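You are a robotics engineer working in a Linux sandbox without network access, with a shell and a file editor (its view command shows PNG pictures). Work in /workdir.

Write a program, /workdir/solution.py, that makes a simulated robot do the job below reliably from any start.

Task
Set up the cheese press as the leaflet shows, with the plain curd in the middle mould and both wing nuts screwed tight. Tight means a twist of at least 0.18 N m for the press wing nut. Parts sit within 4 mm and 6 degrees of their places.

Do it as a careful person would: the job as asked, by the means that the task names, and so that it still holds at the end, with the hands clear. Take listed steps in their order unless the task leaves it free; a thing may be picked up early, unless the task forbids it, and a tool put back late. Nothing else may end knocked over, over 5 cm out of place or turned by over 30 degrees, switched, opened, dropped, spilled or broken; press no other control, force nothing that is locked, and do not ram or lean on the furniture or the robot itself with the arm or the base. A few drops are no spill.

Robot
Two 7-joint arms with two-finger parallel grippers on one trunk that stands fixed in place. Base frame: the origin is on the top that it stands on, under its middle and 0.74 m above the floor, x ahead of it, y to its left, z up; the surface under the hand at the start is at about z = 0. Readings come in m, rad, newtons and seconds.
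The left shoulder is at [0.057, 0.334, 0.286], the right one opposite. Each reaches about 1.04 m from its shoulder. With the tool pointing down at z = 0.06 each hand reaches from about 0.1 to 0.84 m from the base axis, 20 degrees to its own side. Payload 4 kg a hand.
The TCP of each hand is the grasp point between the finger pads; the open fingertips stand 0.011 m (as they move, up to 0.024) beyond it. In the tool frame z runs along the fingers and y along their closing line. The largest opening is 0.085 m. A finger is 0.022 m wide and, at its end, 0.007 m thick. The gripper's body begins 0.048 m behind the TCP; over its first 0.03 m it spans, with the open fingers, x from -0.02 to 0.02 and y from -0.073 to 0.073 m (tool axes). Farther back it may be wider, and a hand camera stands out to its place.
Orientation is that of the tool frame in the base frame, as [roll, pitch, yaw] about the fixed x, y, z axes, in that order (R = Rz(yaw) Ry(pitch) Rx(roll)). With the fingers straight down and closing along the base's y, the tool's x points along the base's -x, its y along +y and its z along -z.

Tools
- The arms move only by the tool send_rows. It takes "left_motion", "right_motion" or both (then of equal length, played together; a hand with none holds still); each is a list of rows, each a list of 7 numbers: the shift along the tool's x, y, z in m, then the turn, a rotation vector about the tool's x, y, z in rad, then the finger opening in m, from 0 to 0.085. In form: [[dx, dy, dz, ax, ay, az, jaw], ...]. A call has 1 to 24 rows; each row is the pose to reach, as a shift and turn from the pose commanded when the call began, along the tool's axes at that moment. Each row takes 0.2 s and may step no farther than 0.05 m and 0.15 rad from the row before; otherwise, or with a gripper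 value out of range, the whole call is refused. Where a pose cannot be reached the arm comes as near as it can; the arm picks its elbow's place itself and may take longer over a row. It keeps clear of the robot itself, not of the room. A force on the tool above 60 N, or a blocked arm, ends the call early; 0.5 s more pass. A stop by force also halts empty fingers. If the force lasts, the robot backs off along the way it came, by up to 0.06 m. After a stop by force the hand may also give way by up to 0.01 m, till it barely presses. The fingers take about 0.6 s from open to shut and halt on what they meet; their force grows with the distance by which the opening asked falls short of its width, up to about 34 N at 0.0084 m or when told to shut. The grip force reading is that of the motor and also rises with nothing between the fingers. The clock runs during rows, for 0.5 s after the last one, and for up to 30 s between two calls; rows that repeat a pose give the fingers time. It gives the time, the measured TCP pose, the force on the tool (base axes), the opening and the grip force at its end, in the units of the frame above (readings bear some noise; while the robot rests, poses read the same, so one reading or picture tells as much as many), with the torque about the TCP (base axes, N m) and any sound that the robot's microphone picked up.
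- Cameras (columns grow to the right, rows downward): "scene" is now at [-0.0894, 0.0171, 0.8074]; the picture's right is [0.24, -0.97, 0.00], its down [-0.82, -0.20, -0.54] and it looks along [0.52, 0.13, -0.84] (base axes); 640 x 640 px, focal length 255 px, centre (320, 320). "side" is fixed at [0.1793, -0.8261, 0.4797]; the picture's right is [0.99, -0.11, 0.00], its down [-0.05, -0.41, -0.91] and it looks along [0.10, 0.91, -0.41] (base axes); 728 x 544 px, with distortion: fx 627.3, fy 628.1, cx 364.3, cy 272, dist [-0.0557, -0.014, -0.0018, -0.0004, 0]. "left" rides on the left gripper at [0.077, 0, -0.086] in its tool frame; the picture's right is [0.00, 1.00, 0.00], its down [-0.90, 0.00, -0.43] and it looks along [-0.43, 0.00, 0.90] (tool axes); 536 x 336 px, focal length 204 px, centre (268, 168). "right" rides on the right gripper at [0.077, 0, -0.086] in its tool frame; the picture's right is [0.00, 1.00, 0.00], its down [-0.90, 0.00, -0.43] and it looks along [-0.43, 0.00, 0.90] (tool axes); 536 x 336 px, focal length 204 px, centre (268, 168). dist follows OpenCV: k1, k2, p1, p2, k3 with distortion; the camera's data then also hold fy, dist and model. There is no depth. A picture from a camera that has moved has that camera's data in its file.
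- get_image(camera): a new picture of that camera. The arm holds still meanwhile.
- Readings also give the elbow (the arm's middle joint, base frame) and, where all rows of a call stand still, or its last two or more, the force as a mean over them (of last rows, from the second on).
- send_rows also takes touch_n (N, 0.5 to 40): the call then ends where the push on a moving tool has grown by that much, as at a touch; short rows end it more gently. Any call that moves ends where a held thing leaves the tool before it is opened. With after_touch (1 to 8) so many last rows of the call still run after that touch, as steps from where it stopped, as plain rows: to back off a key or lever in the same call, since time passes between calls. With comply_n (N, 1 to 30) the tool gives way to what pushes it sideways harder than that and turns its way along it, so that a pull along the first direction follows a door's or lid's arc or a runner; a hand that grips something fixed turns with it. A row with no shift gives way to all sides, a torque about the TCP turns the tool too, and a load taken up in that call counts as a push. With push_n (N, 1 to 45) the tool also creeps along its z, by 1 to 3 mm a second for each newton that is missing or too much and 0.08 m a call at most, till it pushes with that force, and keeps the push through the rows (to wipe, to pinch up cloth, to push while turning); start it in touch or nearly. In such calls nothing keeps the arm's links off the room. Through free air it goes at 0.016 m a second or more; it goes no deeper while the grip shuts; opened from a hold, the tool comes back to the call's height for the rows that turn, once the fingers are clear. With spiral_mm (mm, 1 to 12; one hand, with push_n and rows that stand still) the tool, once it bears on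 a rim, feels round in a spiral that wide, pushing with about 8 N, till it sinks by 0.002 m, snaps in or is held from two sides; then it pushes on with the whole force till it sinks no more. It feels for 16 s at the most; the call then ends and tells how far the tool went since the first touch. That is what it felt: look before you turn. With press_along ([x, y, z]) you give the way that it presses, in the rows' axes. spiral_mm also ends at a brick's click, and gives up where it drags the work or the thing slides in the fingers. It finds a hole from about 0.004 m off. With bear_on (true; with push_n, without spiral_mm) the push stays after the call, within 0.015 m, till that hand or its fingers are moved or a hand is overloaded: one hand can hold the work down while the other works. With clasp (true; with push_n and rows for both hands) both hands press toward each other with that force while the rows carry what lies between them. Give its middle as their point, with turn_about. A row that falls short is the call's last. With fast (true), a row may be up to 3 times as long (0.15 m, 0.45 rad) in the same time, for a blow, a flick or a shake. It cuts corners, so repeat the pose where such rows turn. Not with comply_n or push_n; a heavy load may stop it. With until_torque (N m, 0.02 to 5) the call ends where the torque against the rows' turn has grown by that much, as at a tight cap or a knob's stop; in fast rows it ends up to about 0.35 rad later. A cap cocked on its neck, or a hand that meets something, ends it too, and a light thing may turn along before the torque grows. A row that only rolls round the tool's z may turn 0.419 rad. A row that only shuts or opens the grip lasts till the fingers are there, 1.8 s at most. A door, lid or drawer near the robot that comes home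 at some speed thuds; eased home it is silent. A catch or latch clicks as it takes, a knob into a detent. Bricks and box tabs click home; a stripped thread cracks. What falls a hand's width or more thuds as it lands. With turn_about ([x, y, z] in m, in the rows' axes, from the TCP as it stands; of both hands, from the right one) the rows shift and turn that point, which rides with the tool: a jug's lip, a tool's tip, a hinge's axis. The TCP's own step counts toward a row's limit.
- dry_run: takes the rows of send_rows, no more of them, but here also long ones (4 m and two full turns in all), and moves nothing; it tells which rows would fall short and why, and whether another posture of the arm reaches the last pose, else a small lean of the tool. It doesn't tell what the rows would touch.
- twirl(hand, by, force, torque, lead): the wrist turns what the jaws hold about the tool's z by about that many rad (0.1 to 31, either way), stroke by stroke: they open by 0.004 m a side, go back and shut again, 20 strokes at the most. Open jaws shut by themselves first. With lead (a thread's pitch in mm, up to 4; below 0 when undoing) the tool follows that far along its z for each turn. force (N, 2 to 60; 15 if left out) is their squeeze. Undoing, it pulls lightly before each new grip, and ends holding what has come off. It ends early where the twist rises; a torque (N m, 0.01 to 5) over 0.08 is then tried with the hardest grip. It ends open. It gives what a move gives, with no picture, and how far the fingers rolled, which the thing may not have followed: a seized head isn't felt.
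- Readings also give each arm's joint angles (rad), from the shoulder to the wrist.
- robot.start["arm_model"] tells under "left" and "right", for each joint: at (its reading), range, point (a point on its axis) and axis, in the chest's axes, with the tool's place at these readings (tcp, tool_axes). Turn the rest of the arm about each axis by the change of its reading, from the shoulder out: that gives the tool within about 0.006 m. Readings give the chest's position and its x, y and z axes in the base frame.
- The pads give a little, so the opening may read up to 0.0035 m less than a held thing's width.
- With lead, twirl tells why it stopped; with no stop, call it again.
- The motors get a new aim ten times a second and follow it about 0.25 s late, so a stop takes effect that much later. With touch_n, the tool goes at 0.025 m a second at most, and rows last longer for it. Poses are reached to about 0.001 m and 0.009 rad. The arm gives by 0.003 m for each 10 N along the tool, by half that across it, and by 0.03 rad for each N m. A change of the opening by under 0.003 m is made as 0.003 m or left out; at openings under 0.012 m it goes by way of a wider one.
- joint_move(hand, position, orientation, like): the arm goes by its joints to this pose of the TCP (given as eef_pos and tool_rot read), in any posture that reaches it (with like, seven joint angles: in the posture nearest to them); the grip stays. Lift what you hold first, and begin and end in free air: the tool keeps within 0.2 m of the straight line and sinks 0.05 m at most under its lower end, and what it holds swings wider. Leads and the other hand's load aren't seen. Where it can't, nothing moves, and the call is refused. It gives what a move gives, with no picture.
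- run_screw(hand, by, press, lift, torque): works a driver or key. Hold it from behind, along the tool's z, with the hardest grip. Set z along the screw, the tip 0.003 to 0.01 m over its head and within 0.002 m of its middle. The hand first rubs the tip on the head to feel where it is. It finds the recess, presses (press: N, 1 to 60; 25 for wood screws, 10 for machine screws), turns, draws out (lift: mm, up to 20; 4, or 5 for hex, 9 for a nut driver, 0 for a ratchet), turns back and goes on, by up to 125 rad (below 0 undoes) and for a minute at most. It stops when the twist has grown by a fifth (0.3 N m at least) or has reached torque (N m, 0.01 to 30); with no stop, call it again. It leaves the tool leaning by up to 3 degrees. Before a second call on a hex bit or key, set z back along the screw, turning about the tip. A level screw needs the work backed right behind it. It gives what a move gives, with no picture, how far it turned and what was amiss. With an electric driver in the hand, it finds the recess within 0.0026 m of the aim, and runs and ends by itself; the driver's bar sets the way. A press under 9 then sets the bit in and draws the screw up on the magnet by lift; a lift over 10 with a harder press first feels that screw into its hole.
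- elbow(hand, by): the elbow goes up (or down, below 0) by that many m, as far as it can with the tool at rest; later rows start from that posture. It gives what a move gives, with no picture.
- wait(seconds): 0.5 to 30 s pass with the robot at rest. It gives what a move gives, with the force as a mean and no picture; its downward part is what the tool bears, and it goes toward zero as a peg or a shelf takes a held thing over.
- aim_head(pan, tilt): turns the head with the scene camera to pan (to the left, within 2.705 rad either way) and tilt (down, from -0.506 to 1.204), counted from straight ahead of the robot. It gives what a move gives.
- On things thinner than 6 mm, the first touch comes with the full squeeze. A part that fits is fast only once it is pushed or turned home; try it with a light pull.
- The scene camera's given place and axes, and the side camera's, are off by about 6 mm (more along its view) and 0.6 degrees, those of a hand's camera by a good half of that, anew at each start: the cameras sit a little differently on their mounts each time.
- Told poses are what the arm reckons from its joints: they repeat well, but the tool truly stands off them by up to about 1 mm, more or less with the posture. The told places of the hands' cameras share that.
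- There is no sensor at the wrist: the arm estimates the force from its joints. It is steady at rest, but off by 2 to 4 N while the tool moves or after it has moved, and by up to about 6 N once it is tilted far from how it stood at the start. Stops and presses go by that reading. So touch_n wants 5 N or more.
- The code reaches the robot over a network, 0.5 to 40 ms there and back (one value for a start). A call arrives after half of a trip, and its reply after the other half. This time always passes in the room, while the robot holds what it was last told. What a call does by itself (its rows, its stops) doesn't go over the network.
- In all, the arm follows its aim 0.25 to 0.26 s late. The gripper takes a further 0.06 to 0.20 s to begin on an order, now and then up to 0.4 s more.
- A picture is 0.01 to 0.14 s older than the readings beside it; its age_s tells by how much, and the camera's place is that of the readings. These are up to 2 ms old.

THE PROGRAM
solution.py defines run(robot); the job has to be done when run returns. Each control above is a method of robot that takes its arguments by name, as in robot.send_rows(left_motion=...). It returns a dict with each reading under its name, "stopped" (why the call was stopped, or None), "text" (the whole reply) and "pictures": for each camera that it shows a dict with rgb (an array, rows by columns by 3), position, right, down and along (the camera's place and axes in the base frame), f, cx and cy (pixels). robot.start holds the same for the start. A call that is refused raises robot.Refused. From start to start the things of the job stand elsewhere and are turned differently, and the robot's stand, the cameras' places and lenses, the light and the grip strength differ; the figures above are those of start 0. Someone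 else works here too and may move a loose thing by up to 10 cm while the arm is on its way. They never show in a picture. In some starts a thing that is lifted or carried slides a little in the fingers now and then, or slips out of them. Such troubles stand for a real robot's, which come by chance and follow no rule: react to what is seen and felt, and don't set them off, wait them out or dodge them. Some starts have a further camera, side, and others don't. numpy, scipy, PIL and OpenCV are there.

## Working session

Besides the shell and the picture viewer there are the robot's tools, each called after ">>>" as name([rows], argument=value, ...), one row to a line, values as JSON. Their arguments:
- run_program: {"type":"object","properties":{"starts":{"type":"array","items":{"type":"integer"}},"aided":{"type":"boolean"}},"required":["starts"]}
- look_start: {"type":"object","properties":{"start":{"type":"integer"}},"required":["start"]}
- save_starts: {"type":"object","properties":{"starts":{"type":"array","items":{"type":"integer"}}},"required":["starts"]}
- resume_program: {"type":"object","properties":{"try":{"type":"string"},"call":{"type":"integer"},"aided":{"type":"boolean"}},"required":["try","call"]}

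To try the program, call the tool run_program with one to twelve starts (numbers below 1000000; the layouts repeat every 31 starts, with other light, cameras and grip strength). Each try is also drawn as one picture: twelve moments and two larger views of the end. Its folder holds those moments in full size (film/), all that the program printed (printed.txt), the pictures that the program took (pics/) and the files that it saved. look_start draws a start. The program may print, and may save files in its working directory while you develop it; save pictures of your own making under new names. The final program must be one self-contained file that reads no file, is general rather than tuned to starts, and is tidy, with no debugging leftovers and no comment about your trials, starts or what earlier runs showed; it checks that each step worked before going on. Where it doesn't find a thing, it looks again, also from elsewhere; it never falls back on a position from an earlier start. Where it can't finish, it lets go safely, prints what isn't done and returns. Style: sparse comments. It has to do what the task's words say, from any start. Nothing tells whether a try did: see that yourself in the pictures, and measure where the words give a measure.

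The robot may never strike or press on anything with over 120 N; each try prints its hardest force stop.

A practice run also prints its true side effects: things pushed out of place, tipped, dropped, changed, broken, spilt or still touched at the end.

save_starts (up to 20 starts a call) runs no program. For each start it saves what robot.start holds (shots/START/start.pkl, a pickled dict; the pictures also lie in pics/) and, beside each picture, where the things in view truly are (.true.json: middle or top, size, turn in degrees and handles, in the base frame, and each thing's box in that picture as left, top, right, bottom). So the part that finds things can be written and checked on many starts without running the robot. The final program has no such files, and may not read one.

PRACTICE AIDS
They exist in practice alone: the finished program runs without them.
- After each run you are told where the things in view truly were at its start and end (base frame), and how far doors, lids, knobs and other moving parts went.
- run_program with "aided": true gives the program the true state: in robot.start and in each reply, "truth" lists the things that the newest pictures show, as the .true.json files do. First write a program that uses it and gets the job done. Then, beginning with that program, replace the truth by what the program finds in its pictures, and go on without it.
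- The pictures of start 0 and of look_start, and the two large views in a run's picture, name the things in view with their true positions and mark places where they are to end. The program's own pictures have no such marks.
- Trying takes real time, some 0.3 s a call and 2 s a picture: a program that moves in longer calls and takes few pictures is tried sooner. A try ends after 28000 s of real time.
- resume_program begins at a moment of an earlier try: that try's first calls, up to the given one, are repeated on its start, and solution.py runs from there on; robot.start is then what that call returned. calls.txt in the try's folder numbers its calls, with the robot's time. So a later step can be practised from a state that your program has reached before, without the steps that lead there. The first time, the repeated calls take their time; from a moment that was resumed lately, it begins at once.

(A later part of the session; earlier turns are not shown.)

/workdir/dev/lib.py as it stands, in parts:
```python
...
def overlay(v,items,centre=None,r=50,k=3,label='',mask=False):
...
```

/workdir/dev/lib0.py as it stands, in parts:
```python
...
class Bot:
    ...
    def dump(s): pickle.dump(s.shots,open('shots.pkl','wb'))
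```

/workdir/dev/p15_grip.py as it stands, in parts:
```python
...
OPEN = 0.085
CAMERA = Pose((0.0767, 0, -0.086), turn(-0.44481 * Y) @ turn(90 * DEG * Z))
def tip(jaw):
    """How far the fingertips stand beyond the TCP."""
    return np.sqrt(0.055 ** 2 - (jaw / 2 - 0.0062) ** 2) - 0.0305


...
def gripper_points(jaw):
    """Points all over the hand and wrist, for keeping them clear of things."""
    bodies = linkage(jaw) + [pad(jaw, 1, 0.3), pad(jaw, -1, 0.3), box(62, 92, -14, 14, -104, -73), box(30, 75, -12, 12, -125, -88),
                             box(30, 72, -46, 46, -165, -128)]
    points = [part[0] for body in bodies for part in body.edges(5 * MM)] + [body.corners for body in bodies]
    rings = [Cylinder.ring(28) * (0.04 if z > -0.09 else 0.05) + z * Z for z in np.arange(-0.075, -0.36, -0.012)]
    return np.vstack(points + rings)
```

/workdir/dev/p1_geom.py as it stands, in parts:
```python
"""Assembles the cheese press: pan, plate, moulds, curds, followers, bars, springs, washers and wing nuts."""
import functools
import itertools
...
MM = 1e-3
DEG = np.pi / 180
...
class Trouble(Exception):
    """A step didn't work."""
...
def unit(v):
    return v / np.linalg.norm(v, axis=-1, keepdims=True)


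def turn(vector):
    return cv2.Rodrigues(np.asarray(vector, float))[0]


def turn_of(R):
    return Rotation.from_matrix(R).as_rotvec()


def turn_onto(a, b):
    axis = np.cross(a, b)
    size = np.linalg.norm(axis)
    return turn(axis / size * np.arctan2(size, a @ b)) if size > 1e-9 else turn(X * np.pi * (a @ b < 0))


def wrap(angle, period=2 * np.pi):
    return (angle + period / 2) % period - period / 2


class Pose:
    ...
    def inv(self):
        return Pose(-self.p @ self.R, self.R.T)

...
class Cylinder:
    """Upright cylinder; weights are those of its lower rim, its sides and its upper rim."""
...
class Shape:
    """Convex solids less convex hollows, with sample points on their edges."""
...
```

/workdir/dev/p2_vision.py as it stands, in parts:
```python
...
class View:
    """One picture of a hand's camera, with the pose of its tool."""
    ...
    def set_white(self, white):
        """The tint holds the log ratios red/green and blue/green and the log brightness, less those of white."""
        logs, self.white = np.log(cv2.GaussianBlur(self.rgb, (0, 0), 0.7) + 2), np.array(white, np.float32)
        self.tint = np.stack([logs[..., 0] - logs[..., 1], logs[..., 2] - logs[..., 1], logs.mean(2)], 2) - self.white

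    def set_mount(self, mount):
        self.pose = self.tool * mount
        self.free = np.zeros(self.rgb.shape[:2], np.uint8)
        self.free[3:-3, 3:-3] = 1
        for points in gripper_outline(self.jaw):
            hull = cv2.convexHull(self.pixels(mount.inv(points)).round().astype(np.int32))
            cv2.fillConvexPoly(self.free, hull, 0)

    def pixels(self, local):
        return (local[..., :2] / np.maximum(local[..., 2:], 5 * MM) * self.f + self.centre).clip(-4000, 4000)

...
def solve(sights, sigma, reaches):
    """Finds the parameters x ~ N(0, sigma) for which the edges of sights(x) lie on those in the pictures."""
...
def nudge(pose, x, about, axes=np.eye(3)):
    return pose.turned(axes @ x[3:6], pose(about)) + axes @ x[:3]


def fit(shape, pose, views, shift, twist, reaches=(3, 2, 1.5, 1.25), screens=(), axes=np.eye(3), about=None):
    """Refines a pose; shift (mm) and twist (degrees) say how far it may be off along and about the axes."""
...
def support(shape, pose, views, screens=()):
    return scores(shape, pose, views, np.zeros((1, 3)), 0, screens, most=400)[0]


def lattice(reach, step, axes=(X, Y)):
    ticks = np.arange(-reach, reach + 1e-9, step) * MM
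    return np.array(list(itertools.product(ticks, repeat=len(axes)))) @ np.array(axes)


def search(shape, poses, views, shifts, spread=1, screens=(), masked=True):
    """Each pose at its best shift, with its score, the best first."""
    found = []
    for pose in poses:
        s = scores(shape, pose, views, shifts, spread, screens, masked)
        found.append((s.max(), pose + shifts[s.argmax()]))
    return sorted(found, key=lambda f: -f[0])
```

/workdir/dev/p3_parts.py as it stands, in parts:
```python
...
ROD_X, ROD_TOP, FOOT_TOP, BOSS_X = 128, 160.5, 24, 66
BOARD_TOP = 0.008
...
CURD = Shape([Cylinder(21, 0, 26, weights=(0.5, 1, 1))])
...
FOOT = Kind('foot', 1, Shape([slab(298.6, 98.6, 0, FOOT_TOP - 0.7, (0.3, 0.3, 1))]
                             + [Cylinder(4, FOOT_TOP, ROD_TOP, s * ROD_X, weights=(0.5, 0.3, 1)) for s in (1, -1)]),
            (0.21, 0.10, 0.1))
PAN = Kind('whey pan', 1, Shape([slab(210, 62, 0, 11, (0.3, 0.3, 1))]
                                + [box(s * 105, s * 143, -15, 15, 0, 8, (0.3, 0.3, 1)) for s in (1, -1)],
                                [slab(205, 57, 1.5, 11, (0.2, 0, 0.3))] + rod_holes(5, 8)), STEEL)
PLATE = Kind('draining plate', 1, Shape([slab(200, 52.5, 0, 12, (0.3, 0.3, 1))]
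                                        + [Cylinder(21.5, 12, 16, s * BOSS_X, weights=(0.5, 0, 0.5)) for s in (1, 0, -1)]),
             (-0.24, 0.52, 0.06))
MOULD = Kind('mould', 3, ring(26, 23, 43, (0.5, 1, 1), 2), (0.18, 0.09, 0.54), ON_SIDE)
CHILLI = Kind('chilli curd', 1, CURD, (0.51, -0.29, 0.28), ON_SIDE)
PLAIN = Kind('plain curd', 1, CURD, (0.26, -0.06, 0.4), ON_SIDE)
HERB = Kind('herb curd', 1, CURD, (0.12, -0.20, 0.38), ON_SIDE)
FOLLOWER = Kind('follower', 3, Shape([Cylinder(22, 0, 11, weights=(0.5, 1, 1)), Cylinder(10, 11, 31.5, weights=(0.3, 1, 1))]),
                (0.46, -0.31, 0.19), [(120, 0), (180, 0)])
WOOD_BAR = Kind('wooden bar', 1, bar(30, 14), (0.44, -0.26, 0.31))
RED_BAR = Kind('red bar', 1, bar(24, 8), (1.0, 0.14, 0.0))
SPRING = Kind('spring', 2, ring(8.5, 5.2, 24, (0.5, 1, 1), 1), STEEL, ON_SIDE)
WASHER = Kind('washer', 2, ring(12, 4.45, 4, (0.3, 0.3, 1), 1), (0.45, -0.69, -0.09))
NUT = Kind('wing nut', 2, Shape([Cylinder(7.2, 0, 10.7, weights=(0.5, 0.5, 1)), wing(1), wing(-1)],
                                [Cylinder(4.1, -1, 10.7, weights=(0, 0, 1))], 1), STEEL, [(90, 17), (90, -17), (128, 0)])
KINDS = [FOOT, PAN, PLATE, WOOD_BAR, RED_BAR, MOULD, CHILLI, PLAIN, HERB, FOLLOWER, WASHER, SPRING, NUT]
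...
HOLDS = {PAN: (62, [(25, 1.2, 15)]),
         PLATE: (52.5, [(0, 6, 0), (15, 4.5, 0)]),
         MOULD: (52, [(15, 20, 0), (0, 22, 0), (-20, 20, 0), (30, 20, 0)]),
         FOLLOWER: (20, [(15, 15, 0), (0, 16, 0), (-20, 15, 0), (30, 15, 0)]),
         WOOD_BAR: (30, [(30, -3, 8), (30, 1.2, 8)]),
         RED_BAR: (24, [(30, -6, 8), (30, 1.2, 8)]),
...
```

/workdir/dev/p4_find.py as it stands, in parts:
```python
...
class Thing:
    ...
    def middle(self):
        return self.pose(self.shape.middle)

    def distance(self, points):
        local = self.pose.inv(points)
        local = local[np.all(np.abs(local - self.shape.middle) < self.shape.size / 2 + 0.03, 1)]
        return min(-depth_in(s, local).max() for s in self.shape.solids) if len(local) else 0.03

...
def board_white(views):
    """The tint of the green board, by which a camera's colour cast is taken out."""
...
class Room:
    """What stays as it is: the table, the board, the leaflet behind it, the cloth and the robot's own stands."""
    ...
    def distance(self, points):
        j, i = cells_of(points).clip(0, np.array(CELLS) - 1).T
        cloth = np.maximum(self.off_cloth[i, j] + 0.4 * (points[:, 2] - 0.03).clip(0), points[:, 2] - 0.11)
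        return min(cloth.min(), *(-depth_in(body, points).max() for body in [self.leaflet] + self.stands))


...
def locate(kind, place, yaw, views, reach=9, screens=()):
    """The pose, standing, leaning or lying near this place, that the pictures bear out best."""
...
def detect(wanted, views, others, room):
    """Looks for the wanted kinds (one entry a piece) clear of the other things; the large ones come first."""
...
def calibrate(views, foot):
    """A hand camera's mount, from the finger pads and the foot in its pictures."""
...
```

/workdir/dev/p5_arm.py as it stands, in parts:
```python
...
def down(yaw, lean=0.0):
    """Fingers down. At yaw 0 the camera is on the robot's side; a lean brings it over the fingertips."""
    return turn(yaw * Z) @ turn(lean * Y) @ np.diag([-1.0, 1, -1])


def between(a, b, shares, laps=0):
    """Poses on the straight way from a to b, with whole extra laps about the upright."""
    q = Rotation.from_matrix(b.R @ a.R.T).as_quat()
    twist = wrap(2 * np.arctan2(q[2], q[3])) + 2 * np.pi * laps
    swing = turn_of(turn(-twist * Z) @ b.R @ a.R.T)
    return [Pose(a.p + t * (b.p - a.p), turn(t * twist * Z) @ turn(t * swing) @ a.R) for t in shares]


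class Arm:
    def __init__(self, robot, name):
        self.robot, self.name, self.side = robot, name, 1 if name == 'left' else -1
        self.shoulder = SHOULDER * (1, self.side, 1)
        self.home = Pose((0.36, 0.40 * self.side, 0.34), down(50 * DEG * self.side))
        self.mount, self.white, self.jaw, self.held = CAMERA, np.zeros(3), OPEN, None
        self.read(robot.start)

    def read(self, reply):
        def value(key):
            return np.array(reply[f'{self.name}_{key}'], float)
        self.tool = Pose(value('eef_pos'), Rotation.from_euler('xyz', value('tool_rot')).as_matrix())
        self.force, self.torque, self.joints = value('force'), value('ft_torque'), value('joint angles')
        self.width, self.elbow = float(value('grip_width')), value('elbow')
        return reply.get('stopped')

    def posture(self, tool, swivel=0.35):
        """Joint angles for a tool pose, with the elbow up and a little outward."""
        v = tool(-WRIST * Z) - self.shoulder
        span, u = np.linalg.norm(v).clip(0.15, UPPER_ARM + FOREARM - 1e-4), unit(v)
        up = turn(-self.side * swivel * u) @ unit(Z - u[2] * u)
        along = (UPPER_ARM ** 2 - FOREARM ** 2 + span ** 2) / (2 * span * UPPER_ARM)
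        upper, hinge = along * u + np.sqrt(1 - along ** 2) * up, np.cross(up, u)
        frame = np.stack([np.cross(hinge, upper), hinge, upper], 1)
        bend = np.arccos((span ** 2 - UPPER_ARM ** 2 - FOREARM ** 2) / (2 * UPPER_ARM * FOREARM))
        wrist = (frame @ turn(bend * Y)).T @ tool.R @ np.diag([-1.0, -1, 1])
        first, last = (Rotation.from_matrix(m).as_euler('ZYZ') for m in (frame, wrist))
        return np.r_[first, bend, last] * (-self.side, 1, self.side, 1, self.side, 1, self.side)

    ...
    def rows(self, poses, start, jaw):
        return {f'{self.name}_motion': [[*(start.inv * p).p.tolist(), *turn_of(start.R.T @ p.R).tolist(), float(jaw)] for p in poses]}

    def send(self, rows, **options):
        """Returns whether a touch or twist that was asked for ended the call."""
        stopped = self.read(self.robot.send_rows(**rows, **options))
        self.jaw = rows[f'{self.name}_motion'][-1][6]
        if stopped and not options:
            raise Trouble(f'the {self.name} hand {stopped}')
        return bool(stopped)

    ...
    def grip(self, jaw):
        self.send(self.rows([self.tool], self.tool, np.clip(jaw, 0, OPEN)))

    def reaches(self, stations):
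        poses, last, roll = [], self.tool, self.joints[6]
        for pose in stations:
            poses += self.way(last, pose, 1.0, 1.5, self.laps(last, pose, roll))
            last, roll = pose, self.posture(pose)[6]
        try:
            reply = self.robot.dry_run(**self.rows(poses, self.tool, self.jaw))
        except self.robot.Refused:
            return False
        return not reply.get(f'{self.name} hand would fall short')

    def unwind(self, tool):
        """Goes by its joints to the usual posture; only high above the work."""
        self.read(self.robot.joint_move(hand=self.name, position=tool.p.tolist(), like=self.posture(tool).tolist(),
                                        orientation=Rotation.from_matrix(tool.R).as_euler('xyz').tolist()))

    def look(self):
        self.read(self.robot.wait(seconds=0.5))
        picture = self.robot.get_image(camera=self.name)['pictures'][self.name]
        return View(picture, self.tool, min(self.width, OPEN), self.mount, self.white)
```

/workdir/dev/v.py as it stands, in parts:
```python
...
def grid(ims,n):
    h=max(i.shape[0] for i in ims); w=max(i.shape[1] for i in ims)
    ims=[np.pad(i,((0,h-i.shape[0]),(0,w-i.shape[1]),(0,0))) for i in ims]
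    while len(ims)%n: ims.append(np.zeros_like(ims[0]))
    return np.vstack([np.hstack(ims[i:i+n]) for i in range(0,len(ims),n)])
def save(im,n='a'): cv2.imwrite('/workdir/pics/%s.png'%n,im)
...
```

View /workdir/pics/b.png

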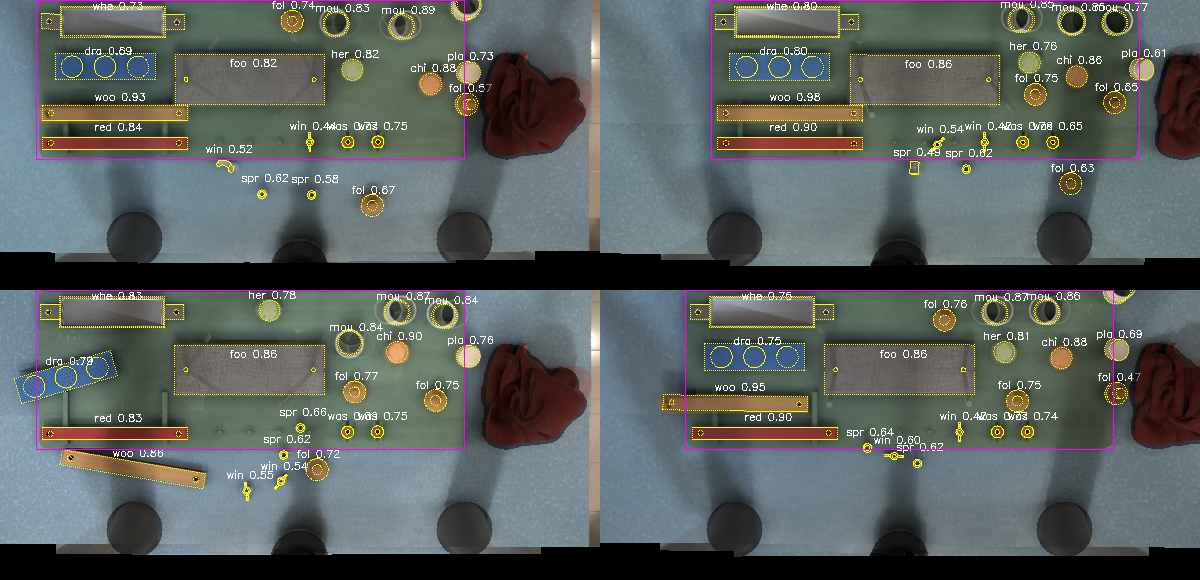

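```bash
cd /workdir; python - <<'EOF'
s=open('dev/p5_arm.py').read()
s=s.replace("self.home = Pose((0.36, 0.40 * self.side, 0.34), down(50 * DEG * self.side))","self.home = Pose((0.33, 0.56 * self.side, 0.34), down(80 * DEG * self.side))")
s=s.replace("""        self.mount, self.white, self.jaw, self.held = CAMERA, np.zeros(3), OPEN, None
""","""        self.mount, self.white, self.jaw, self.aim = CAMERA, np.zeros(3), OPEN, Pose()
        self.held, self.grip = None, None
""")
s=s.replace("""        return reply.get('stopped')
""","""        # The arm rests within half a step of what it was told, so the aim is kept unless the reading rules it out.
        off, twist = self.aim.p - self.tool.p, turn_of(self.aim.R @ self.tool.R.T)
        known = np.linalg.norm(off) < 2.5 * MM and np.linalg.norm(twist) < DEG
        self.aim = self.tool.turned(known * twist.clip(-0.3 * DEG, 0.3 * DEG)) + known * off.clip(-0.55 * MM, 0.55 * MM)
        return reply.get('stopped')
""")
s=s.replace("swivel=0.35","swivel=0.55")
i=s.index("    def send(self"); j=s.index("    def reaches(")
s=s[:i]+'''    def send(self, poses, jaw=None, **options):
        """Returns whether a touch or a twist that was asked for ended the call."""
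        self.jaw = self.jaw if jaw is None else float(np.clip(jaw, 0, OPEN))
        reply = self.robot.send_rows(**self.rows(poses, self.aim, self.jaw), **options)
        self.aim, self.text = poses[-1], reply['text']
        stopped = self.read(reply)
        if stopped: note('   stop', self.name, stopped[:150], self.force, self.torque)  #D
        if stopped and not (options and 'asked' in stopped):
            raise Trouble(f'the {self.name} hand {stopped}')
        return bool(stopped)

    def go(self, target, jaw=None, step=0.045, turn_step=0.14, **options):
        far = np.linalg.norm(turn_of(target.R @ self.tool.R.T)) > 0.3 or np.linalg.norm(target.p - self.tool.p) > 0.1
        laps = self.laps(self.tool, target, self.joints[6]) if far else 0
        poses = self.way(self.aim, target, step, turn_step, laps, not options)
        for k in range(0, len(poses), 21):
            if self.send(poses[k:k + 21], jaw, **options):
                return True
        if not options and np.linalg.norm(self.tool.p - target.p) > 0.012:
            raise Trouble(f'the {self.name} hand fell short')
        return False

    def settle(self, target, points, within):
        """Comes at the target anew from above until the points (tool frame) stand right, seen from above."""
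        self.go(target)
        for k in range(14):
            if np.linalg.norm((self.tool(points) - target(points))[:, :2], axis=1).max() < within * (1 + k / 10):
                break
            away = turn(k * 2.4 * Z) @ (2.5 * MM, 0, 2 * MM)
            self.send([target.turned(10 * away * (1, 1, (-1) ** k)) + away, target])
        note('   settle', k, (self.tool(points) - target(points)).ravel() / MM)  #D

    def feel(self, target, speed=0.02, force=7):
        """Moves until it touches something; returns whether it did."""
        return self.go(target, step=speed * 0.2, turn_step=0.03, touch_n=force)

    def set_jaw(self, jaw):
        self.send([self.aim], jaw)

'''+s[j:]
s=s.replace("""    def unwind(self, tool):
        \"\"\"Goes by its joints to the usual posture; only high above the work.\"\"\"
""","""    def unwind(self, tool):
        \"\"\"Goes by its joints to the usual posture; only high above the work.\"\"\"
        self.aim = tool
""")
s=s.replace("""        return View(picture,""","""        picture['n'] = count_picture()  #D
        return View(picture,""")
open('dev/p5_arm.py','w').write(s)
s=open('dev/p2_vision.py').read()
s=s.replace("    def pixels(self, local):",'''    def in_hand(self):
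        """The same picture, placed in the tool's frame."""
        view = copy.copy(self)
        view.pose, view.tool = self.tool.inv * self.pose, Pose()
        return view

    def pixels(self, local):''')
open('dev/p2_vision.py','w').write(s)
s=open('dev/p1_geom.py').read()
s=s.replace("import functools","import copy\nimport functools")
open('dev/p1_geom.py','w').write(s)
EOF
cat > dev/p6_job.py <<'EOF'


# ---------------------------------------------------------------- the job

CRUISE = 0.235
LOOKOUTS = [(0.46, 0.36, 15), (0.46, 0.11, 15), (0.26, 0.08, 30), (0.28, 0.30, 30)]
MORE_LOOKOUTS = [(0.17, 0.12, 35), (0.36, 0.2, 20), (0.5, 0.25, 10), (0.4, 0.5, 20), (0.24, 0.52, 30), (0.38, -0.03, 20)]
SPINS = np.arange(24) * 15 * DEG


def grasp(kind, hold, spin):
    """The tool's pose in the frame of the part."""
    lean, height, aside = hold
    R = down(spin, lean * DEG)
    tips = Z * (height + 11 * abs(np.sin(lean * DEG))) * MM - turn(spin * Z) @ X * aside * MM
    return Pose(tips - tip(HOLDS[kind][0] * MM) * R[:, 2], R)


def spins(kind):
    return SPINS if kind.round else (0, np.pi)


def right_way_up(thing):
    if thing.kind.two_way and thing.pose.R[2, 2] < 0:
        thing.pose = thing.pose * Pose(Z * thing.kind.height, turn(np.pi * X))
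    return thing


class Seat:
    """Where a part belongs: on a base thing, at x and z (mm) in its frame; it begins to engage at the height mouth."""

    def __init__(self, kind, base, x, z, mouth):
        self.kind, self.base, self.offset, self.depth = kind, base, np.array([x, 0, z]) * MM, (mouth - z) * MM
        self.on_rod = base.kind is FOOT

    def pose(self, base=None):
        base = base or self.base.pose
        return Pose(base(self.offset), turn(base.yaw * Z))


class Job:
    def __init__(self, robot):
        self.arms = [Arm(robot, 'left'), Arm(robot, 'right')]
        self.loose, self.fitted, self.room = [], [], None

    # ------------------------------------------------------------ getting about

    def clearance(self, points, but=()):
        return min(0.03, self.room.distance(points), *(t.distance(points) for t in self.loose + self.fitted if t not in but))

    def travel(self, arm, target, jaw=None):
        """Up, across and down, no higher than the things on the way call for."""
        for other in self.arms:
            if other is not arm and np.linalg.norm(other.tool.p - other.home.p) > 0.05:
                self.cross(other, other.home, OPEN)
        self.cross(arm, target, jaw)

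    def cross(self, arm, target, jaw):
        start, points = arm.aim, gripper_points(round(max(arm.jaw, jaw or 0), 2))
        if arm.held:
            points = np.vstack([points, arm.grip(np.vstack([part[0] for part in arm.held.shape.fixed]))])
        shares = np.linspace(0, 1, 8 + int(np.linalg.norm(target.p - start.p) / 0.015))
        way, height = between(start, target, shares, arm.laps(start, target, arm.joints[6])), max(start.p[2], target.p[2])
        while height < CRUISE + 0.02:
            if self.room and all(self.clearance(p(points) + Z * (height - p.p[2]), [arm.held]) > 0.012 for p in way):
                break
            height += 0.02
        if height > start.p[2] + 0.002:
            arm.go(start + Z * (height - start.p[2]))
        arm.go(target + Z * (height - target.p[2]), jaw)
        if height > target.p[2] + 0.002:
            arm.go(target)

    # ------------------------------------------------------------ looking round

    def look_from(self, arm, lookouts):
        views = []
        for x, y, lean in lookouts:
            R = down(0, lean * DEG)
            tool = Pose(np.array([x, y * arm.side, 0.345]) - R @ CAMERA.p, R)
            self.cross(arm, tool, OPEN) if views else self.travel(arm, tool, OPEN)
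            views.append(arm.look())
        return views

    def begin(self):
        for arm in self.arms:
            x, y, z = arm.tool.p
            arm.go(Pose((min(x, 0.4), y, max(z, 0.34)), arm.tool.R), OPEN)
        for arm in self.arms:
            arm.unwind(arm.home)
        views = []
        for arm in self.arms:
            own = self.look_from(arm, LOOKOUTS)
            arm.white = board_white(own)
            for view in own:
                view.set_white(arm.white)
            found = detect([FOOT], own, [], Room(own))
            if not found:
                raise Trouble('the foot of the press is not in sight')
            foot, turned = found[0].pose, []
            for back, yaw in ((0.05, 90), (0.09, 180)):
                self.cross(arm, Pose((foot.p[0] - back, foot.p[1], CRUISE), down(arm.side * yaw * DEG)), OPEN)
                turned.append(arm.look())
            arm.mount = calibrate(own + turned, foot)
            note(arm.name, 'mount', (arm.mount.p - CAMERA.p) / MM, turn_of(arm.mount.R @ CAMERA.R.T) / DEG, 'white', arm.white)  #D
            for view in own + turned:
                view.set_mount(arm.mount)
            views += own + turned
        self.room = Room(views)
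        self.foot = locate(FOOT, foot.p, foot.yaw, views, 15)
        level = Pose(np.r_[self.foot.pose.p[:2], BOARD_TOP], turn(self.foot.pose.yaw % np.pi * Z))
        self.foot.pose = fit(FOOT.shape, level, views, (1, 1, 0.01), (0.001, 0.001, 1))
        self.fitted = [self.foot]
        self.take_stock(views)

    def missing(self):
        kinds = [t.kind for t in self.loose + self.fitted]
        return [kind for kind in KINDS for _ in range(kind.count - kinds.count(kind))]

    def take_stock(self, views):
        self.loose += [right_way_up(t) for t in detect(self.missing(), views, self.loose + self.fitted, self.room)]
        note('stock', [(t.kind.name[:7], *(t.middle / MM).round().astype(int).tolist(), round(t.pose.tilt / DEG), round(float(t.score), 2)) for t in self.loose], [k.name for k in self.missing()])  #D

    def survey(self, kind):
        """Looks the table over afresh, and from more places while no part of this kind turns up."""
        views = []
        for lookouts in (LOOKOUTS, MORE_LOOKOUTS):
            views += [v for arm in self.arms for v in self.look_from(arm, lookouts)]
            self.loose = []
            self.take_stock(views)
            if any(t.kind is kind for t in self.loose):
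                return
        raise Trouble(f'no {kind.name} is in sight')

    # ------------------------------------------------------------ planning

    def strain(self, arm, tool, jaw, but=()):
        """What it costs to have the tool there: little where the arm is at ease and the hand is clear of things."""
        ease = min(arm.ease(tool), arm.ease(tool + Z * 0.07))
        if ease < 0:
            return np.inf
        points = tool(gripper_points(round(jaw, 3)))
        if (points[:, 2] - self.room.level(points)).min() < -0.5 * MM:
            return np.inf
        room = min(self.clearance(points + Z * z, but) for z in (0, 0.015, 0.035))
        return 10 * max(0, 0.3 - ease) + max(0, 3 - room / (4 * MM)) ** 2 + 30 * (room < 0)

    def release_height(self, kind, tool, jaw):
        """How far above its seat a part must be let go for the fingers to stay clear."""
        points = tool(gripper_points(round(jaw, 3)))
        bases = [t for t in self.fitted if t.kind is not FOOT]
        return next((z for z in np.arange(0, 0.04, 0.5 * MM) if all(t.distance(points + Z * z) > 1.3 * MM for t in bases)), 0.04)

    def seatings(self, arm, seat, held_at):
        """Cost and turn for each way round that a part, held with the tool at held_at in its frame, can be seated."""
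        jaw, found = HOLDS[seat.kind][0] * MM + 0.008, []
        for spin in SPINS if seat.kind.round or seat.kind is NUT else spins(seat.kind):
            tool = seat.pose() * Pose(R=turn(spin * Z)) * held_at
            if seat.kind in (SPRING, WASHER, NUT):
                tool = tool + Z * (seat.depth + 0.02)
            elif not seat.on_rod:
                tool = tool + Z * (seat.depth + 0.01 - HOLDS[seat.kind][1][0][1] * MM).clip(0.006)
            found.append((self.strain(arm, tool, jaw, [arm.held]), spin, arm.posture(tool)[6]))
        return found

    def plans(self, thing, seat):
        """Arm, tool pose in the part's frame and turn at the seat, the best first."""
        kind, found = thing.kind, []
        for arm in self.arms:
            for rank, hold in enumerate(HOLDS[kind][1]):
                ends = self.seatings(arm, seat, grasp(kind, hold, 0))
                for spin in spins(kind):
                    tool = thing.pose * grasp(kind, hold, spin)
                    cost, roll = self.strain(arm, tool, opening(kind), [thing]), arm.posture(tool)[6]
                    end_cost, end_spin = min((c + 0.2 * abs(r - roll), s) for c, s, r in ends)
                    cost += end_cost + rank + 2 * np.linalg.norm(tool.p - arm.shoulder) + 0.1 * abs(abs(roll) - 1.5)
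                    if np.isfinite(cost):
                        found.append((cost, arm, grasp(kind, hold, spin), end_spin - spin))
        return sorted(found, key=lambda f: f[0])

    def plan(self, thing, seat):
        for cost, arm, held_at, spin in self.plans(thing, seat)[:25]:
            tool = thing.pose * held_at
            end = seat.pose() * Pose(R=turn(spin * Z)) * held_at + Z * seat.depth
            self.travel(arm, arm.aim)
            high = [p + Z * (CRUISE - p.p[2]) for p in (arm.tool, tool, end)]
            if arm.reaches([high[0], high[1], tool, high[1], high[2], end]):
                note('  plan', arm.name, 'cost %.1f' % cost, 'lean %.0f' % (180 - held_at.tilt / DEG), arm.posture(tool), arm.posture(end))  #D
                return arm, held_at, spin
            note('  no reach', arm.name, 'cost %.1f' % cost, arm.posture(tool))  #D
        raise Trouble(f'the {thing.kind.name} is out of reach')

    # ------------------------------------------------------------ picking up

    def inspect(self, arm, thing, tool):
        """Measures the part from two places above the tool pose that will take it."""
        above, views = tool + Z * (max(0.07, thing.middle[2] + 0.045) - (tool(Z * tip(OPEN))[2] - 0.005)), []
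        sideways = tool.R[:, 1] * (1, 1, 0) * 0.03
        aside = max((above + Z * 0.035 + s * sideways for s in (1, -1, 0)),
                    key=lambda p: min(self.clearance(p(gripper_points(OPEN))), 0.012) + min(arm.ease(p), 0.2) / 10)
        for pose in (aside, above):
            self.travel(arm, pose, OPEN)
            views.append(arm.look())
        kinds = (SPRING, NUT) if thing.kind in (SPRING, NUT) else (thing.kind,)
        screens = [(t.shape, t.pose) for t in self.loose + self.fitted if t is not thing and np.linalg.norm(t.middle - thing.middle) < 0.1]
        seen = right_way_up(max((locate(k, thing.middle, thing.pose.yaw, views, 10, screens) for k in kinds), key=lambda t: t.score))
        bottom, ground = seen.pose.p[2], self.room.level(seen.pose(seen.shape.core)).max()
        note('  seen', seen.kind.name, '%.2f' % seen.score, 'moved', (seen.middle - thing.middle) / MM, 'z %.1f tilt %.1f' % (bottom / MM, seen.pose.tilt / DEG))  #D
        if seen.pose.tilt < 2 * DEG:
            rests = abs(bottom - ground) < 2.5 * MM
            upright = Pose(np.r_[seen.pose.p[:2], ground if rests else bottom], turn_onto(seen.pose.R[:, 2], Z) @ seen.pose.R)
            seen.pose = fit(seen.shape, upright, views, (1, 1, 0.3 if rests else 1), (0.01, 0.01, 2), screens=screens)
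        snap('see ' + seen.kind.name, views, [(seen.shape, seen.pose)])  #D
        return seen

    def pick(self, thing, seat):
        arm, held_at, spin = self.plan(thing, seat)
        seen = self.inspect(arm, thing, thing.pose * held_at)
        self.loose.remove(thing)
        if seen.score < 0.3:
            raise Trouble(f'the {thing.kind.name} is no longer there')
        self.loose.append(seen)
        if seen.kind is not thing.kind or seen.pose.tilt > 40 * DEG:
            raise Trouble('it is not as it seemed')
        kind, width = seen.kind, HOLDS[seen.kind][0] * MM
        seen.pose = min((seen.pose * Pose(R=turn(s * Z)) for s in spins(kind)), key=lambda p: np.linalg.norm(p.R - thing.pose.R))
        tool = seen.pose * held_at
        if self.strain(arm, tool, opening(kind), [seen]) > self.strain(arm, thing.pose * held_at, opening(kind), [seen]) + 4:
            raise Trouble('it lies otherwise than it seemed')
        near = tool + seen.pose.R[:, 2] * (kind.height + 0.006 - held_at(Z * tip(width))[2] + 0.011 * abs(held_at.R[2, 0]))
        arm.go(near + Z * max(0, arm.aim.p[2] - near.p[2] - 0.01), opening(kind))
        if arm.feel(near) or arm.feel(tool, 0.015):
            note('  touched short', (arm.tool.p - tool.p) / MM)  #D
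            if np.linalg.norm(arm.tool.p - tool.p) > 2.5 * MM:
                raise Trouble(f'the fingers met something beside the {kind.name}')
            arm.go(arm.tool + Z * 1.5 * MM)
        arm.set_jaw(width - squeeze(kind))
        note('  grip %.1f' % (arm.width / MM), (arm.tool.p - tool.p) / MM, arm.text[arm.text.find(arm.name + '_finger'):][:28].split('\n')[0])  #D
        if abs(arm.width - width + 1.5 * MM) > 3 * MM:
            raise Trouble(f'the fingers missed the {kind.name}')
        slip = held_at.inv.R.T @ ((arm.tool.inv * seen.pose).p - held_at.inv.p) if False else None
        arm.held, arm.grip = seen, held_at.inv + ((arm.tool.inv * seen.pose)(held_at.p) * (1, 0, 1))
        arm.go(arm.aim + seen.pose.R[:, 2] * 0.035, step=0.015)
        return arm, spin

    def measure_grip(self, arm, views):
        """How the part sits in the fingers now."""
        shape, views, pads = arm.held.shape, [v.in_hand() for v in views], arm.grip.inv(Z * 0.008)
        kept = fit(shape, arm.grip, views, (0.7, 0.15, 0.5), (0.2, 0.5 if arm.held.kind.long else 1.5, 0.2), about=pads)
        angles = np.arange(-6, 7) * (1.5 if arm.held.kind.long else 4) * DEG
        slid = search(shape, [arm.grip.turned(a * Y, Z * 0.008) for a in angles], views, lattice(14, 1, (X, Z)))[0][1]
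        slid = fit(shape, slid, views, (1.5, 0.15, 1.5), (0.2, 3, 0.2), about=pads)
        a, b = (support(shape, pose, views) for pose in (kept, slid))
        note('  in hand %.2f %.2f' % (a, b), *[np.r_[(p(pads) - arm.grip(pads)) / MM, turn_of(p.R @ arm.grip.R.T) / DEG] for p in (kept, slid)], 'w %.1f' % (arm.width / MM))  #D
        arm.grip = slid if b > 1.1 * a + 0.02 else kept
        if max(a, b) < 0.2:
            raise Trouble(f'the {arm.held.kind.name} is not in the fingers')

    # ------------------------------------------------------------ putting in place

    def sight(self, arm, seat, views):
        """The seat, as this hand's camera finds it from close by."""
        base, screens = seat.base, []
        others = [(t.shape, t.pose) for t in self.fitted if t is not base]
        shape, pose = base.shape, base.pose
        if seat.on_rod:
            rods = [Cylinder(4, ROD_TOP - 22, ROD_TOP, s * ROD_X, weights=(0, 1, 3)) for s in (1, -1) if s * seat.offset[0] >= 0]
            shape = Shape(rods + (FOOT.shape.solids[:1] if seat.kind.long else []), gap=1)

        def sights(x):
            moved = nudge(pose, np.r_[x[:3], 0, 0, x[3]], seat.offset)
            return [(v, shape, v.pose.inv * moved, others + [(arm.held.shape, v.tool * arm.grip)], True) for v in views]
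        x = solve(sights, (MM, MM, 0.5 * MM, (0.1 if seat.kind.long else 0.001) * DEG), (3, 2, 1.5, 1.25))
        found = nudge(pose, np.r_[x[:3], 0, 0, x[3]], seat.offset)
        note('  seat', x[:3] / MM, '%.2f' % (x[3] / DEG), 'support %.2f' % support(shape, found, views, others))  #D
        for v in views: snap('seat ' + seat.kind.name, [v], [(shape, found), (arm.held.shape, v.tool * arm.grip)])  #D
        return seat.pose(found)

    def put(self, arm, seat, spin):
        kind, spun = seat.kind, Pose(R=turn(spin * Z))
        hover = seat.pose() * spun * arm.grip.inv + Z * (seat.depth + 0.012)
        away = unit((hover.p - hover(CAMERA.p)) * (1, 1, 0))
        aside = hover + away * (0.02 if kind.long else kind.shape.size[1] / 2 + 0.006) + Z * 0.012
        views = []
        for pose in (aside, hover):
            self.travel(arm, pose)
            views.append(arm.look())
        self.measure_grip(arm, views)
        goal = self.sight(arm, seat, views) * spun
        tool = goal * arm.grip.inv
        marks = arm.grip(np.array([[s * ROD_X * MM * kind.long, 0, 0] for s in (1, -1)]))
        release = self.release_height(kind, tool, arm.width + 0.008)
        for attempt in range(4):
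            arm.settle(tool + Z * (seat.depth + 0.003), marks, 0.35 * MM)
            touched = arm.feel(tool + Z * max(release, seat.depth - 0.007), 0.006, 6)
            note('  enter', touched, (arm.tool.p - tool.p) / MM, 'depth %.1f release %.1f' % (seat.depth / MM, release / MM), arm.force, arm.torque)  #D
            snap('enter ' + kind.name, [arm.look()], [(kind.shape, arm.tool * arm.grip)])  #D
            if not touched or arm.tool.p[2] - tool.p[2] < seat.depth - 0.002:
                break
        else:
            raise Trouble(f'the {kind.name} does not go in')
        if not touched:
            arm.feel(tool + Z * max(release, 0.004), 0.025, 10)
            arm.feel(tool + Z * (release or -0.003), 0.008, 6)
        note('  down', (arm.tool.p - tool.p) / MM, arm.force, arm.torque)  #D
        self.let_go(arm)
        return goal

    def let_go(self, arm):
        arm.set_jaw(arm.width + 0.010)
        arm.held = None

    def confirm(self, arm, thing, goal, depth):
        arm.go(arm.aim + Z * (depth * thing.kind.long + 0.045))
        arm.set_jaw(OPEN)
        views = [arm.look()]
        screens = [(t.shape, t.pose) for t in self.fitted]
        pose = fit(thing.shape, goal, views, (1.5, 1.5, 0.5), (0.1, 0.1, 0.7), screens=screens)
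        note('  placed', (pose.p - goal.p) / MM, 'yaw %.2f' % (wrap(pose.yaw - goal.yaw) / DEG), 'support %.2f' % support(thing.shape, pose, views, screens))  #D
        snap('placed ' + thing.kind.name, views, [(thing.shape, pose)])  #D
        thing.pose = Pose(np.r_[pose.p[:2], goal.p[2]], turn(self.foot.pose.yaw * Z + wrap(pose.yaw - self.foot.pose.yaw, np.pi) * Z * thing.kind.long))
        self.loose.remove(thing)
        self.fitted.append(thing)

    def install(self, seat):
        note('==', seat.kind.name, seat.offset / MM)  #D
        for attempt in range(3):
            try:
                if not any(t.kind is seat.kind for t in self.loose):
                    self.survey(seat.kind)
                thing = min((t for t in self.loose if t.kind is seat.kind), key=lambda t: (t.pose.tilt > 40 * DEG, np.linalg.norm(t.middle - seat.pose().p)))
                arm, spin = self.pick(thing, seat)
                thing = arm.held
                self.confirm(arm, thing, self.put(arm, seat, spin), seat.depth)
                return thing
            except Trouble as trouble:
                note('  TROUBLE', trouble)  #D
                if any(a.held for a in self.arms):
                    raise
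        raise Trouble(f'the {seat.kind.name} is not in place')

    def assemble(self):
        foot = self.foot
        pan = self.install(Seat(PAN, foot, 0, FOOT_TOP, ROD_TOP))
        plate = self.install(Seat(PLATE, pan, 0, 1.5, 11))
        moulds = [self.install(Seat(MOULD, plate, s * BOSS_X, 12, 16)) for s in (1, 0, -1)]
        for curd, mould in zip((CHILLI, PLAIN, HERB), moulds):
            self.install(Seat(curd, mould, 0, 4, 43))
        for mould in moulds:
            self.install(Seat(FOLLOWER, mould, 0, 30, 43))
        z = FOOT_TOP + 1.5 + 16 + 26 + 31.5
        for kind in (WOOD_BAR, SPRING, RED_BAR, WASHER):
            for x in (0,) if kind.long else (ROD_X, -ROD_X):
                self.install(Seat(kind, foot, x, z, ROD_TOP))
            z += kind.height / MM
        checkpoint(self)  #D


def opening(kind):
    return min(OPEN, HOLDS[kind][0] * MM + 0.014)


def squeeze(kind):
    return 0.004 if kind.shape is CURD or kind is MOULD else 0.009


def run(robot):
    job = Job(robot)
    try:
        job.begin()
        job.assemble()
    except Trouble as trouble:
        print('Not finished:', trouble)
EOF
sed -i '/slip = held_at.inv.R.T/d' dev/p6_job.py
cat > dev/x_dev.py <<'EOF'


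import pickle, time, traceback, base64
np.set_printoptions(precision=2, suppress=True, linewidth=250)
_D = dict(n=0, snaps=[], log=None, calls=0, t=0)
def note(*a):
    if _D['log'] is None: _D['log'] = open('log.txt', 'w')
    print('%4d' % _D['calls'], *a, file=_D['log'], flush=True)
def count_picture():
    _D['n'] += 1
    return _D['n'] - 1
def _shape(s):
    for k in KINDS:
        if k.shape is s: return k.name
    return [(type(b).__name__, b.__dict__) for b in s.solids]
def snap(name, views, items):
    for v in views:
        _D['snaps'].append(dict(name=name, call=_D['calls'], n=v.picture['n'], tool=(v.tool.p, v.tool.R), cam=(v.pose.p, v.pose.R), jaw=v.jaw, white=v.white,
                                items=[(_shape(s), p.p, p.R) for s, p in items]))
def checkpoint(job):
    th = lambda t: (t.kind.name, t.pose.p, t.pose.R, t.score)
    d = dict(loose=[th(t) for t in job.loose], fitted=[th(t) for t in job.fitted], arms=[(a.mount.p, a.mount.R, a.white) for a in job.arms], board=job.room.board.polygon)
    pickle.dump(d, open('state%d.pkl' % _D['calls'], 'wb'))
class _Spy:
    def __init__(s, r): s.r = r; s.start = r.start; s.Refused = r.Refused
    def __getattr__(s, k):
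        def f(**kw):
            r = getattr(s.r, k)(**kw); _D['calls'] += 1
            _D['t'] = r.get('time_s', _D['t'])
            if r.get('sound') or r.get('sounds') or 'heard' in r.get('text', ''): note('   SOUND', r.get('sound') or r.get('sounds') or r['text'][r['text'].find('heard') - 30:][:140])
            return r
        return f
_run = run
def run(robot):
    try:
        _run(_Spy(robot))
    except Exception:
        note(traceback.format_exc()); print(traceback.format_exc()[-300:])
    finally:
        note('end t', _D['t']); pickle.dump(_D['snaps'], open('snaps.pkl', 'wb'))
EOF
cat >> dev/lib.py <<'EOF'
def note(*a): pass
def snap(*a): pass
def rundir(st): return sorted(glob.glob('/workdir/runs/*_start%s'%st))[-1] if '_' not in str(st) else '/workdir/runs/'+st
def hand_pics(d): return [f for f in sorted(glob.glob(d+'/pics/*.png'),key=lambda f:int(os.path.basename(f).split('_')[0])) if not os.path.basename(f).startswith('000_')]
def _body(name,dd):
    b=object.__new__(globals()[name]); b.__dict__.update(dd); return b
def load_snap(d,s):
    im=cv2.imread(hand_pics(d)[s['n']])[...,::-1]; tool=Pose(*s['tool'])
    v=View(dict(rgb=im,f=203.8,cx=268,cy=168,n=s['n']),tool,s['jaw'],tool.inv*Pose(*s['cam']),s['white'])
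    byname={k.name:k.shape for k in KINDS}
    return v,[(byname[n] if isinstance(n,str) else Shape([_body(*b) for b in n],gap=1),Pose(p,R)) for n,p,R in s['items']]
def snaps(st): d=rundir(st); return d,pickle.load(open(d+'/snaps.pkl','rb'))
EOF
cat > dev/show.py <<'EOF'
# show.py start[,start] pattern [r k cols]
from dev.lib import *
import re
r,k,cols=(list(map(int,sys.argv[3:]))+[50,3,5][len(sys.argv[3:]):])
ims=[]
for st in sys.argv[1].split(','):
    d,S=snaps(st)
    for s in S:
        if re.search(sys.argv[2],'%s %d'%(s['name'],s['call'])):
            v,items=load_snap(d,s); sh,p=items[-1]
            ims.append(overlay(v,items if not os.environ.get('RAW') else [],p(sh.middle) if r else None,r,k,'%s %s %d'%(st[-5:],s['name'],s['call'])))
print(len(ims)); save(grid(ims[:40],cols))
EOF
./mk dev/x_dev.py
```

```text
1218 solution.py
```

>>> run_program(starts=[3,2])

```text
start 3: the program ran to its end; ended at 153 s after 104 calls; force stops 0; side effects: none; picture: runs/011_start3/film.png
truly, at the start (base frame, m): cheese press foot middle [0.38, 0.0, 0.088], turned -90.0 degrees; whey pan middle [0.495, 0.275, 0.014], turned -90.0 degrees; draining plate middle [0.405, 0.29, 0.016], turned -90.0 degrees; cheese mould middle [0.495, -0.21, 0.03], turned -90.0 degrees; chilli curd middle [0.404, -0.272, 0.021], turned 119.0 degrees; cheese follower middle [0.335, -0.21, 0.024], turned -90.0 degrees; cheese mould middle [0.495, -0.295, 0.03], turned -90.0 degrees; plain curd middle [0.423, -0.367, 0.021], turned -36.0 degrees; cheese follower middle [0.335, -0.295, 0.024], turned -90.0 degrees; cheese mould middle [0.495, -0.38, 0.03], turned -90.0 degrees; herb curd middle [0.415, -0.21, 0.021], turned -90.0 degrees; cheese follower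 middle [0.345, -0.375, 0.024], turned 175.0 degrees; wooden press bar middle [0.312, 0.27, 0.025], turned -90.0 degrees; red press bar middle [0.252, 0.27, 0.022], turned -90.0 degrees; press spring middle [0.151, -0.09, 0.012], turned -65.0 degrees; brass press washer middle [0.255, -0.196, 0.017], turned -90.0 degrees
truly, at the end (base frame, m): cheese press foot middle [0.38, 0.0, 0.088], turned -90.0 degrees; whey pan middle [0.379, 0.0, 0.038], turned -90.0 degrees; draining plate middle [0.405, 0.29, 0.016], turned -90.0 degrees; cheese mould middle [0.495, -0.21, 0.03], turned -90.0 degrees; chilli curd middle [0.404, -0.272, 0.021], turned 119.0 degrees; cheese follower middle [0.335, -0.21, 0.024], turned -90.0 degrees; cheese mould middle [0.495, -0.295, 0.03], turned -90.0 degrees; plain curd middle [0.423, -0.367, 0.021], turned -36.0 degrees; cheese follower middle [0.335, -0.295, 0.024], turned -90.0 degrees; cheese mould middle [0.495, -0.38, 0.03], turned -90.0 degrees; herb curd middle [0.415, -0.21, 0.021], turned -90.0 degrees; cheese follower middle [0.345, -0.375, 0.024], turned 175.0 degrees; wooden press bar middle [0.312, 0.27, 0.025], turned -90.0 degrees; red press bar middle [0.252, 0.27, 0.022], turned -90.0 degrees; press spring middle [0.151, -0.09, 0.012], turned -65.0 degrees; brass press washer middle [0.255, -0.196, 0.017], turned -90.0 degrees
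(arm, seat, grasp(kind, hold, 0))
  File "solution.py", line 968, in seatings
    tool = tool + Z * (seat.depth + 0.01 - HOLDS[seat.kind][1][0][1] * MM).clip(0.006)
                      ^^^^^^^^^^^^^^^^^^^^^^^^^^^^^^^^^^^^^^^^^^^^^^^^^^^^^^^^^
AttributeError: 'float' object has no attribute 'clip'

start 2: the program ran to its end; ended at 166 s after 108 calls; force stops 0; side effects: none; picture: runs/011_start2/film.png
truly, at the start (base frame, m): cheese press foot middle [0.38, 0.0, 0.088], turned -90.0 degrees; whey pan middle [0.495, 0.275, 0.014], turned -90.0 degrees; draining plate middle [0.405, 0.29, 0.016], turned -90.0 degrees; cheese mould middle [0.495, -0.21, 0.03], turned -90.0 degrees; chilli curd middle [0.415, -0.295, 0.021], turned -90.0 degrees; cheese follower middle [0.484, -0.009, 0.024], turned -43.0 degrees; cheese mould middle [0.495, -0.295, 0.03], turned -90.0 degrees; plain curd middle [0.415, -0.38, 0.021], turned -90.0 degrees; cheese follower middle [0.335, -0.295, 0.024], turned -90.0 degrees; cheese mould middle [0.487, -0.427, 0.03], turned 77.0 degrees; herb curd middle [0.352, -0.221, 0.021], turned 88.0 degrees; cheese follower middle [0.322, -0.418, 0.024], turned 52.0 degrees; wooden press bar middle [0.312, 0.27, 0.025], turned -90.0 degrees; red press bar middle [0.252, 0.27, 0.022], turned -90.0 degrees; press spring middle [0.123, 0.028, 0.012], turned -29.0 degrees; brass press washer middle [0.255, -0.196, 0.017], turned -90.0 degrees
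truly, at the end (base frame, m): cheese press foot middle [0.38, 0.0, 0.088], turned -90.0 degrees; whey pan middle [0.381, -0.001, 0.038], turned -90.0 degrees; draining plate middle [0.405, 0.29, 0.016], turned -90.0 degrees; cheese mould middle [0.495, -0.21, 0.03], turned -90.0 degrees; chilli curd middle [0.415, -0.295, 0.021], turned -90.0 degrees; cheese follower middle [0.484, -0.009, 0.024], turned -43.0 degrees; cheese mould middle [0.495, -0.295, 0.03], turned -90.0 degrees; plain curd middle [0.415, -0.38, 0.021], turned -90.0 degrees; cheese follower middle [0.335, -0.295, 0.024], turned -90.0 degrees; cheese mould middle [0.487, -0.427, 0.03], turned 77.0 degrees; herb curd middle [0.352, -0.221, 0.021], turned 88.0 degrees; cheese follower middle [0.322, -0.418, 0.024], turned 52.0 degrees; wooden press bar middle [0.312, 0.27, 0.025], turned -90.0 degrees; red press bar middle [0.252, 0.27, 0.022], turned -90.0 degrees; press spring middle [0.123, 0.028, 0.012], turned -29.0 degrees; brass press washer middle [0.255, -0.196, 0.017], turned -90.0 degrees
(arm, seat, grasp(kind, hold, 0))
  File "solution.py", line 968, in seatings
    tool = tool + Z * (seat.depth + 0.01 - HOLDS[seat.kind][1][0][1] * MM).clip(0.006)
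                      ^^^^^^^^^^^^^^^^^^^^^^^^^^^^^^^^^^^^^^^^^^^^^^^^^^^^^^^^^
AttributeError: 'float' object has no attribute 'clip'
```

```bash
cd /workdir; cut -c1-260 runs/011_start3/log.txt | head -22; cut -c1-260 runs/011_start2/log.txt | sed -n 4,18p; head -c 600 runs/011_start3/calls.txt; tail -3 runs/011_start3/calls.txt | cut -c1-300; ./py dev/show.py 3 'pan' 0 1 3
```

```text
  33 left mount [ 3.13  3.59 -5.05] [ 0.1   0.01 -0.05] white [-0.21 -0.11  4.53]
  64 right mount [-0.47  1.72 -7.24] [-0.15  0.18 -0.06] white [-0.21 -0.09  4.63]
  64 stock [('wooden ', 312, 270, 25, 0, 0.98), ('red bar', 252, 270, 22, 0, 0.89), ('whey pa', 495, 275, 14, 0, 0.81), ('drainin', 405, 290, 15, 0, 0.81), ('plain c', 423, -366, 19, 0, 0.88), ('chilli ', 404, -271, 21, 0, 0.88), ('mould', 495, -379, 29, 0, 0.
  64 == whey pan [ 0.  0. 24.]
  68   plan left cost 7.2 lean 25 [-0.63  0.9  -0.73  1.88  0.21  0.56  1.5 ] [-0.17  0.56 -1.08  1.94  0.31  0.61  0.59]
  76   seen whey pan 0.86 moved [ 0.01 -1.03 -2.14] z 5.9 tilt 0.4
  80   grip 62.0 [ 0.4   0.23 -0.1 ] left_finger_force: 26.8
  89   in hand 0.79 0.80 [-0.44 -0.15  0.34 -0.09  0.31  0.08] [-1.57  0.54  3.88  0.01  1.8  -0.21] w 62.0
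  89   seat [-0.26 -0.7   0.11] -0.01 support 0.24
  93    settle 3 [ 0.12  0.01 -0.19 -0.24  0.01  0.35]
  94   enter False [ -0.13   0.16 129.59] depth 136.5 release 0.0 [-1.5  1.2 -2.3] [-0.31 -0.22  0.14]
  99   down [-0.03 -0.24 -1.71] [ 0.1 -0.3  1.4] [-0.2   0.05  0.09]
 104   placed [-0.79 -0.31  0.02] yaw -0.19 support 0.78
 104 == draining plate [0.  0.  1.5]
 104 Traceback (most recent call last):
  File "solution.py", line 1214, in run
    _run(_Spy(robot))
    ~~~~^^^^^^^^^^^^^
  File "solution.py", line 1176, in run
    job.assemble()
    ~~~~~~~~~~~~^^
  File "solution.py", line 1150, in assemble
  66 == whey pan [ 0.  0. 24.]
  70   plan left cost 7.2 lean 25 [-0.62  0.9  -0.73  1.88  0.22  0.57  1.49] [-0.17  0.56 -1.08  1.94  0.31  0.61  0.59]
  78   seen whey pan 0.87 moved [ 0.08  0.23 -0.62] z 7.1 tilt 0.5
  82   grip 62.0 [0.1  0.59 0.27] left_finger_force: 17.9
  91   in hand 0.83 0.84 [-0.94  0.14  0.89  0.01  0.83 -0.26] [-1.63 -0.01  1.8   0.    1.65 -0.13] w 62.0
  91   seat [ 0.67 -0.75  0.14] 0.01 support 0.09
  97    settle 5 [-0.11 -0.02 -1.22  0.43 -0.01 -0.14]
  98   enter False [  0.05   0.29 129.45] depth 136.5 release 0.0 [-0.9 -0.9 -1.5] [ 0.11 -0.19  0.07]
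 103   down [ 0.55 -0.01 -2.15] [ 0.8 -1.1  2.6] [ 0.2   0.01 -0.02]
 108   placed [ 1.15 -0.07 -0.27] yaw 0.09 support 0.81
 108 == draining plate [0.  0.  1.5]
 108 Traceback (most recent call last):
  File "solution.py", line 1214, in run
    _run(_Spy(robot))
    ~~~~^^^^^^^^^^^^^
1 1.3 s send_rows
2 2.6 s send_rows
3 7.6 s joint_move
4 10.2 s joint_move
5 13.3 s send_rows
6 14.9 s send_rows
7 15.9 s wait
8 15.9 s get_image
9 16.7 s send_rows
10 18.8 s send_rows
11 19.6 s send_rows
12 20.6 s wait
13 20.6 s get_image
14 21.4 s send_rows
15 23.5 s send_rows
16 24.2 s send_rows
17 25.3 s wait
18 25.3 s get_image
19 26.1 s send_rows
20 28.2 s send_rows
21 28.9 s send_rows
22 30.0 s wait
23 30.0 s get_image
24 33.3 s send_rows
25 36.7 s send_rows
26 37.4 s send_rows
27 38.5 s wait
28 38.5 s get_image
29 39.2 s send_rows
30 42.6 s send_rows
31 43.3 s send_rows
32 44.3 s wait
102 152.1 s send_rows
103 153.1 s wait
104 153.1 s get_image
6
```

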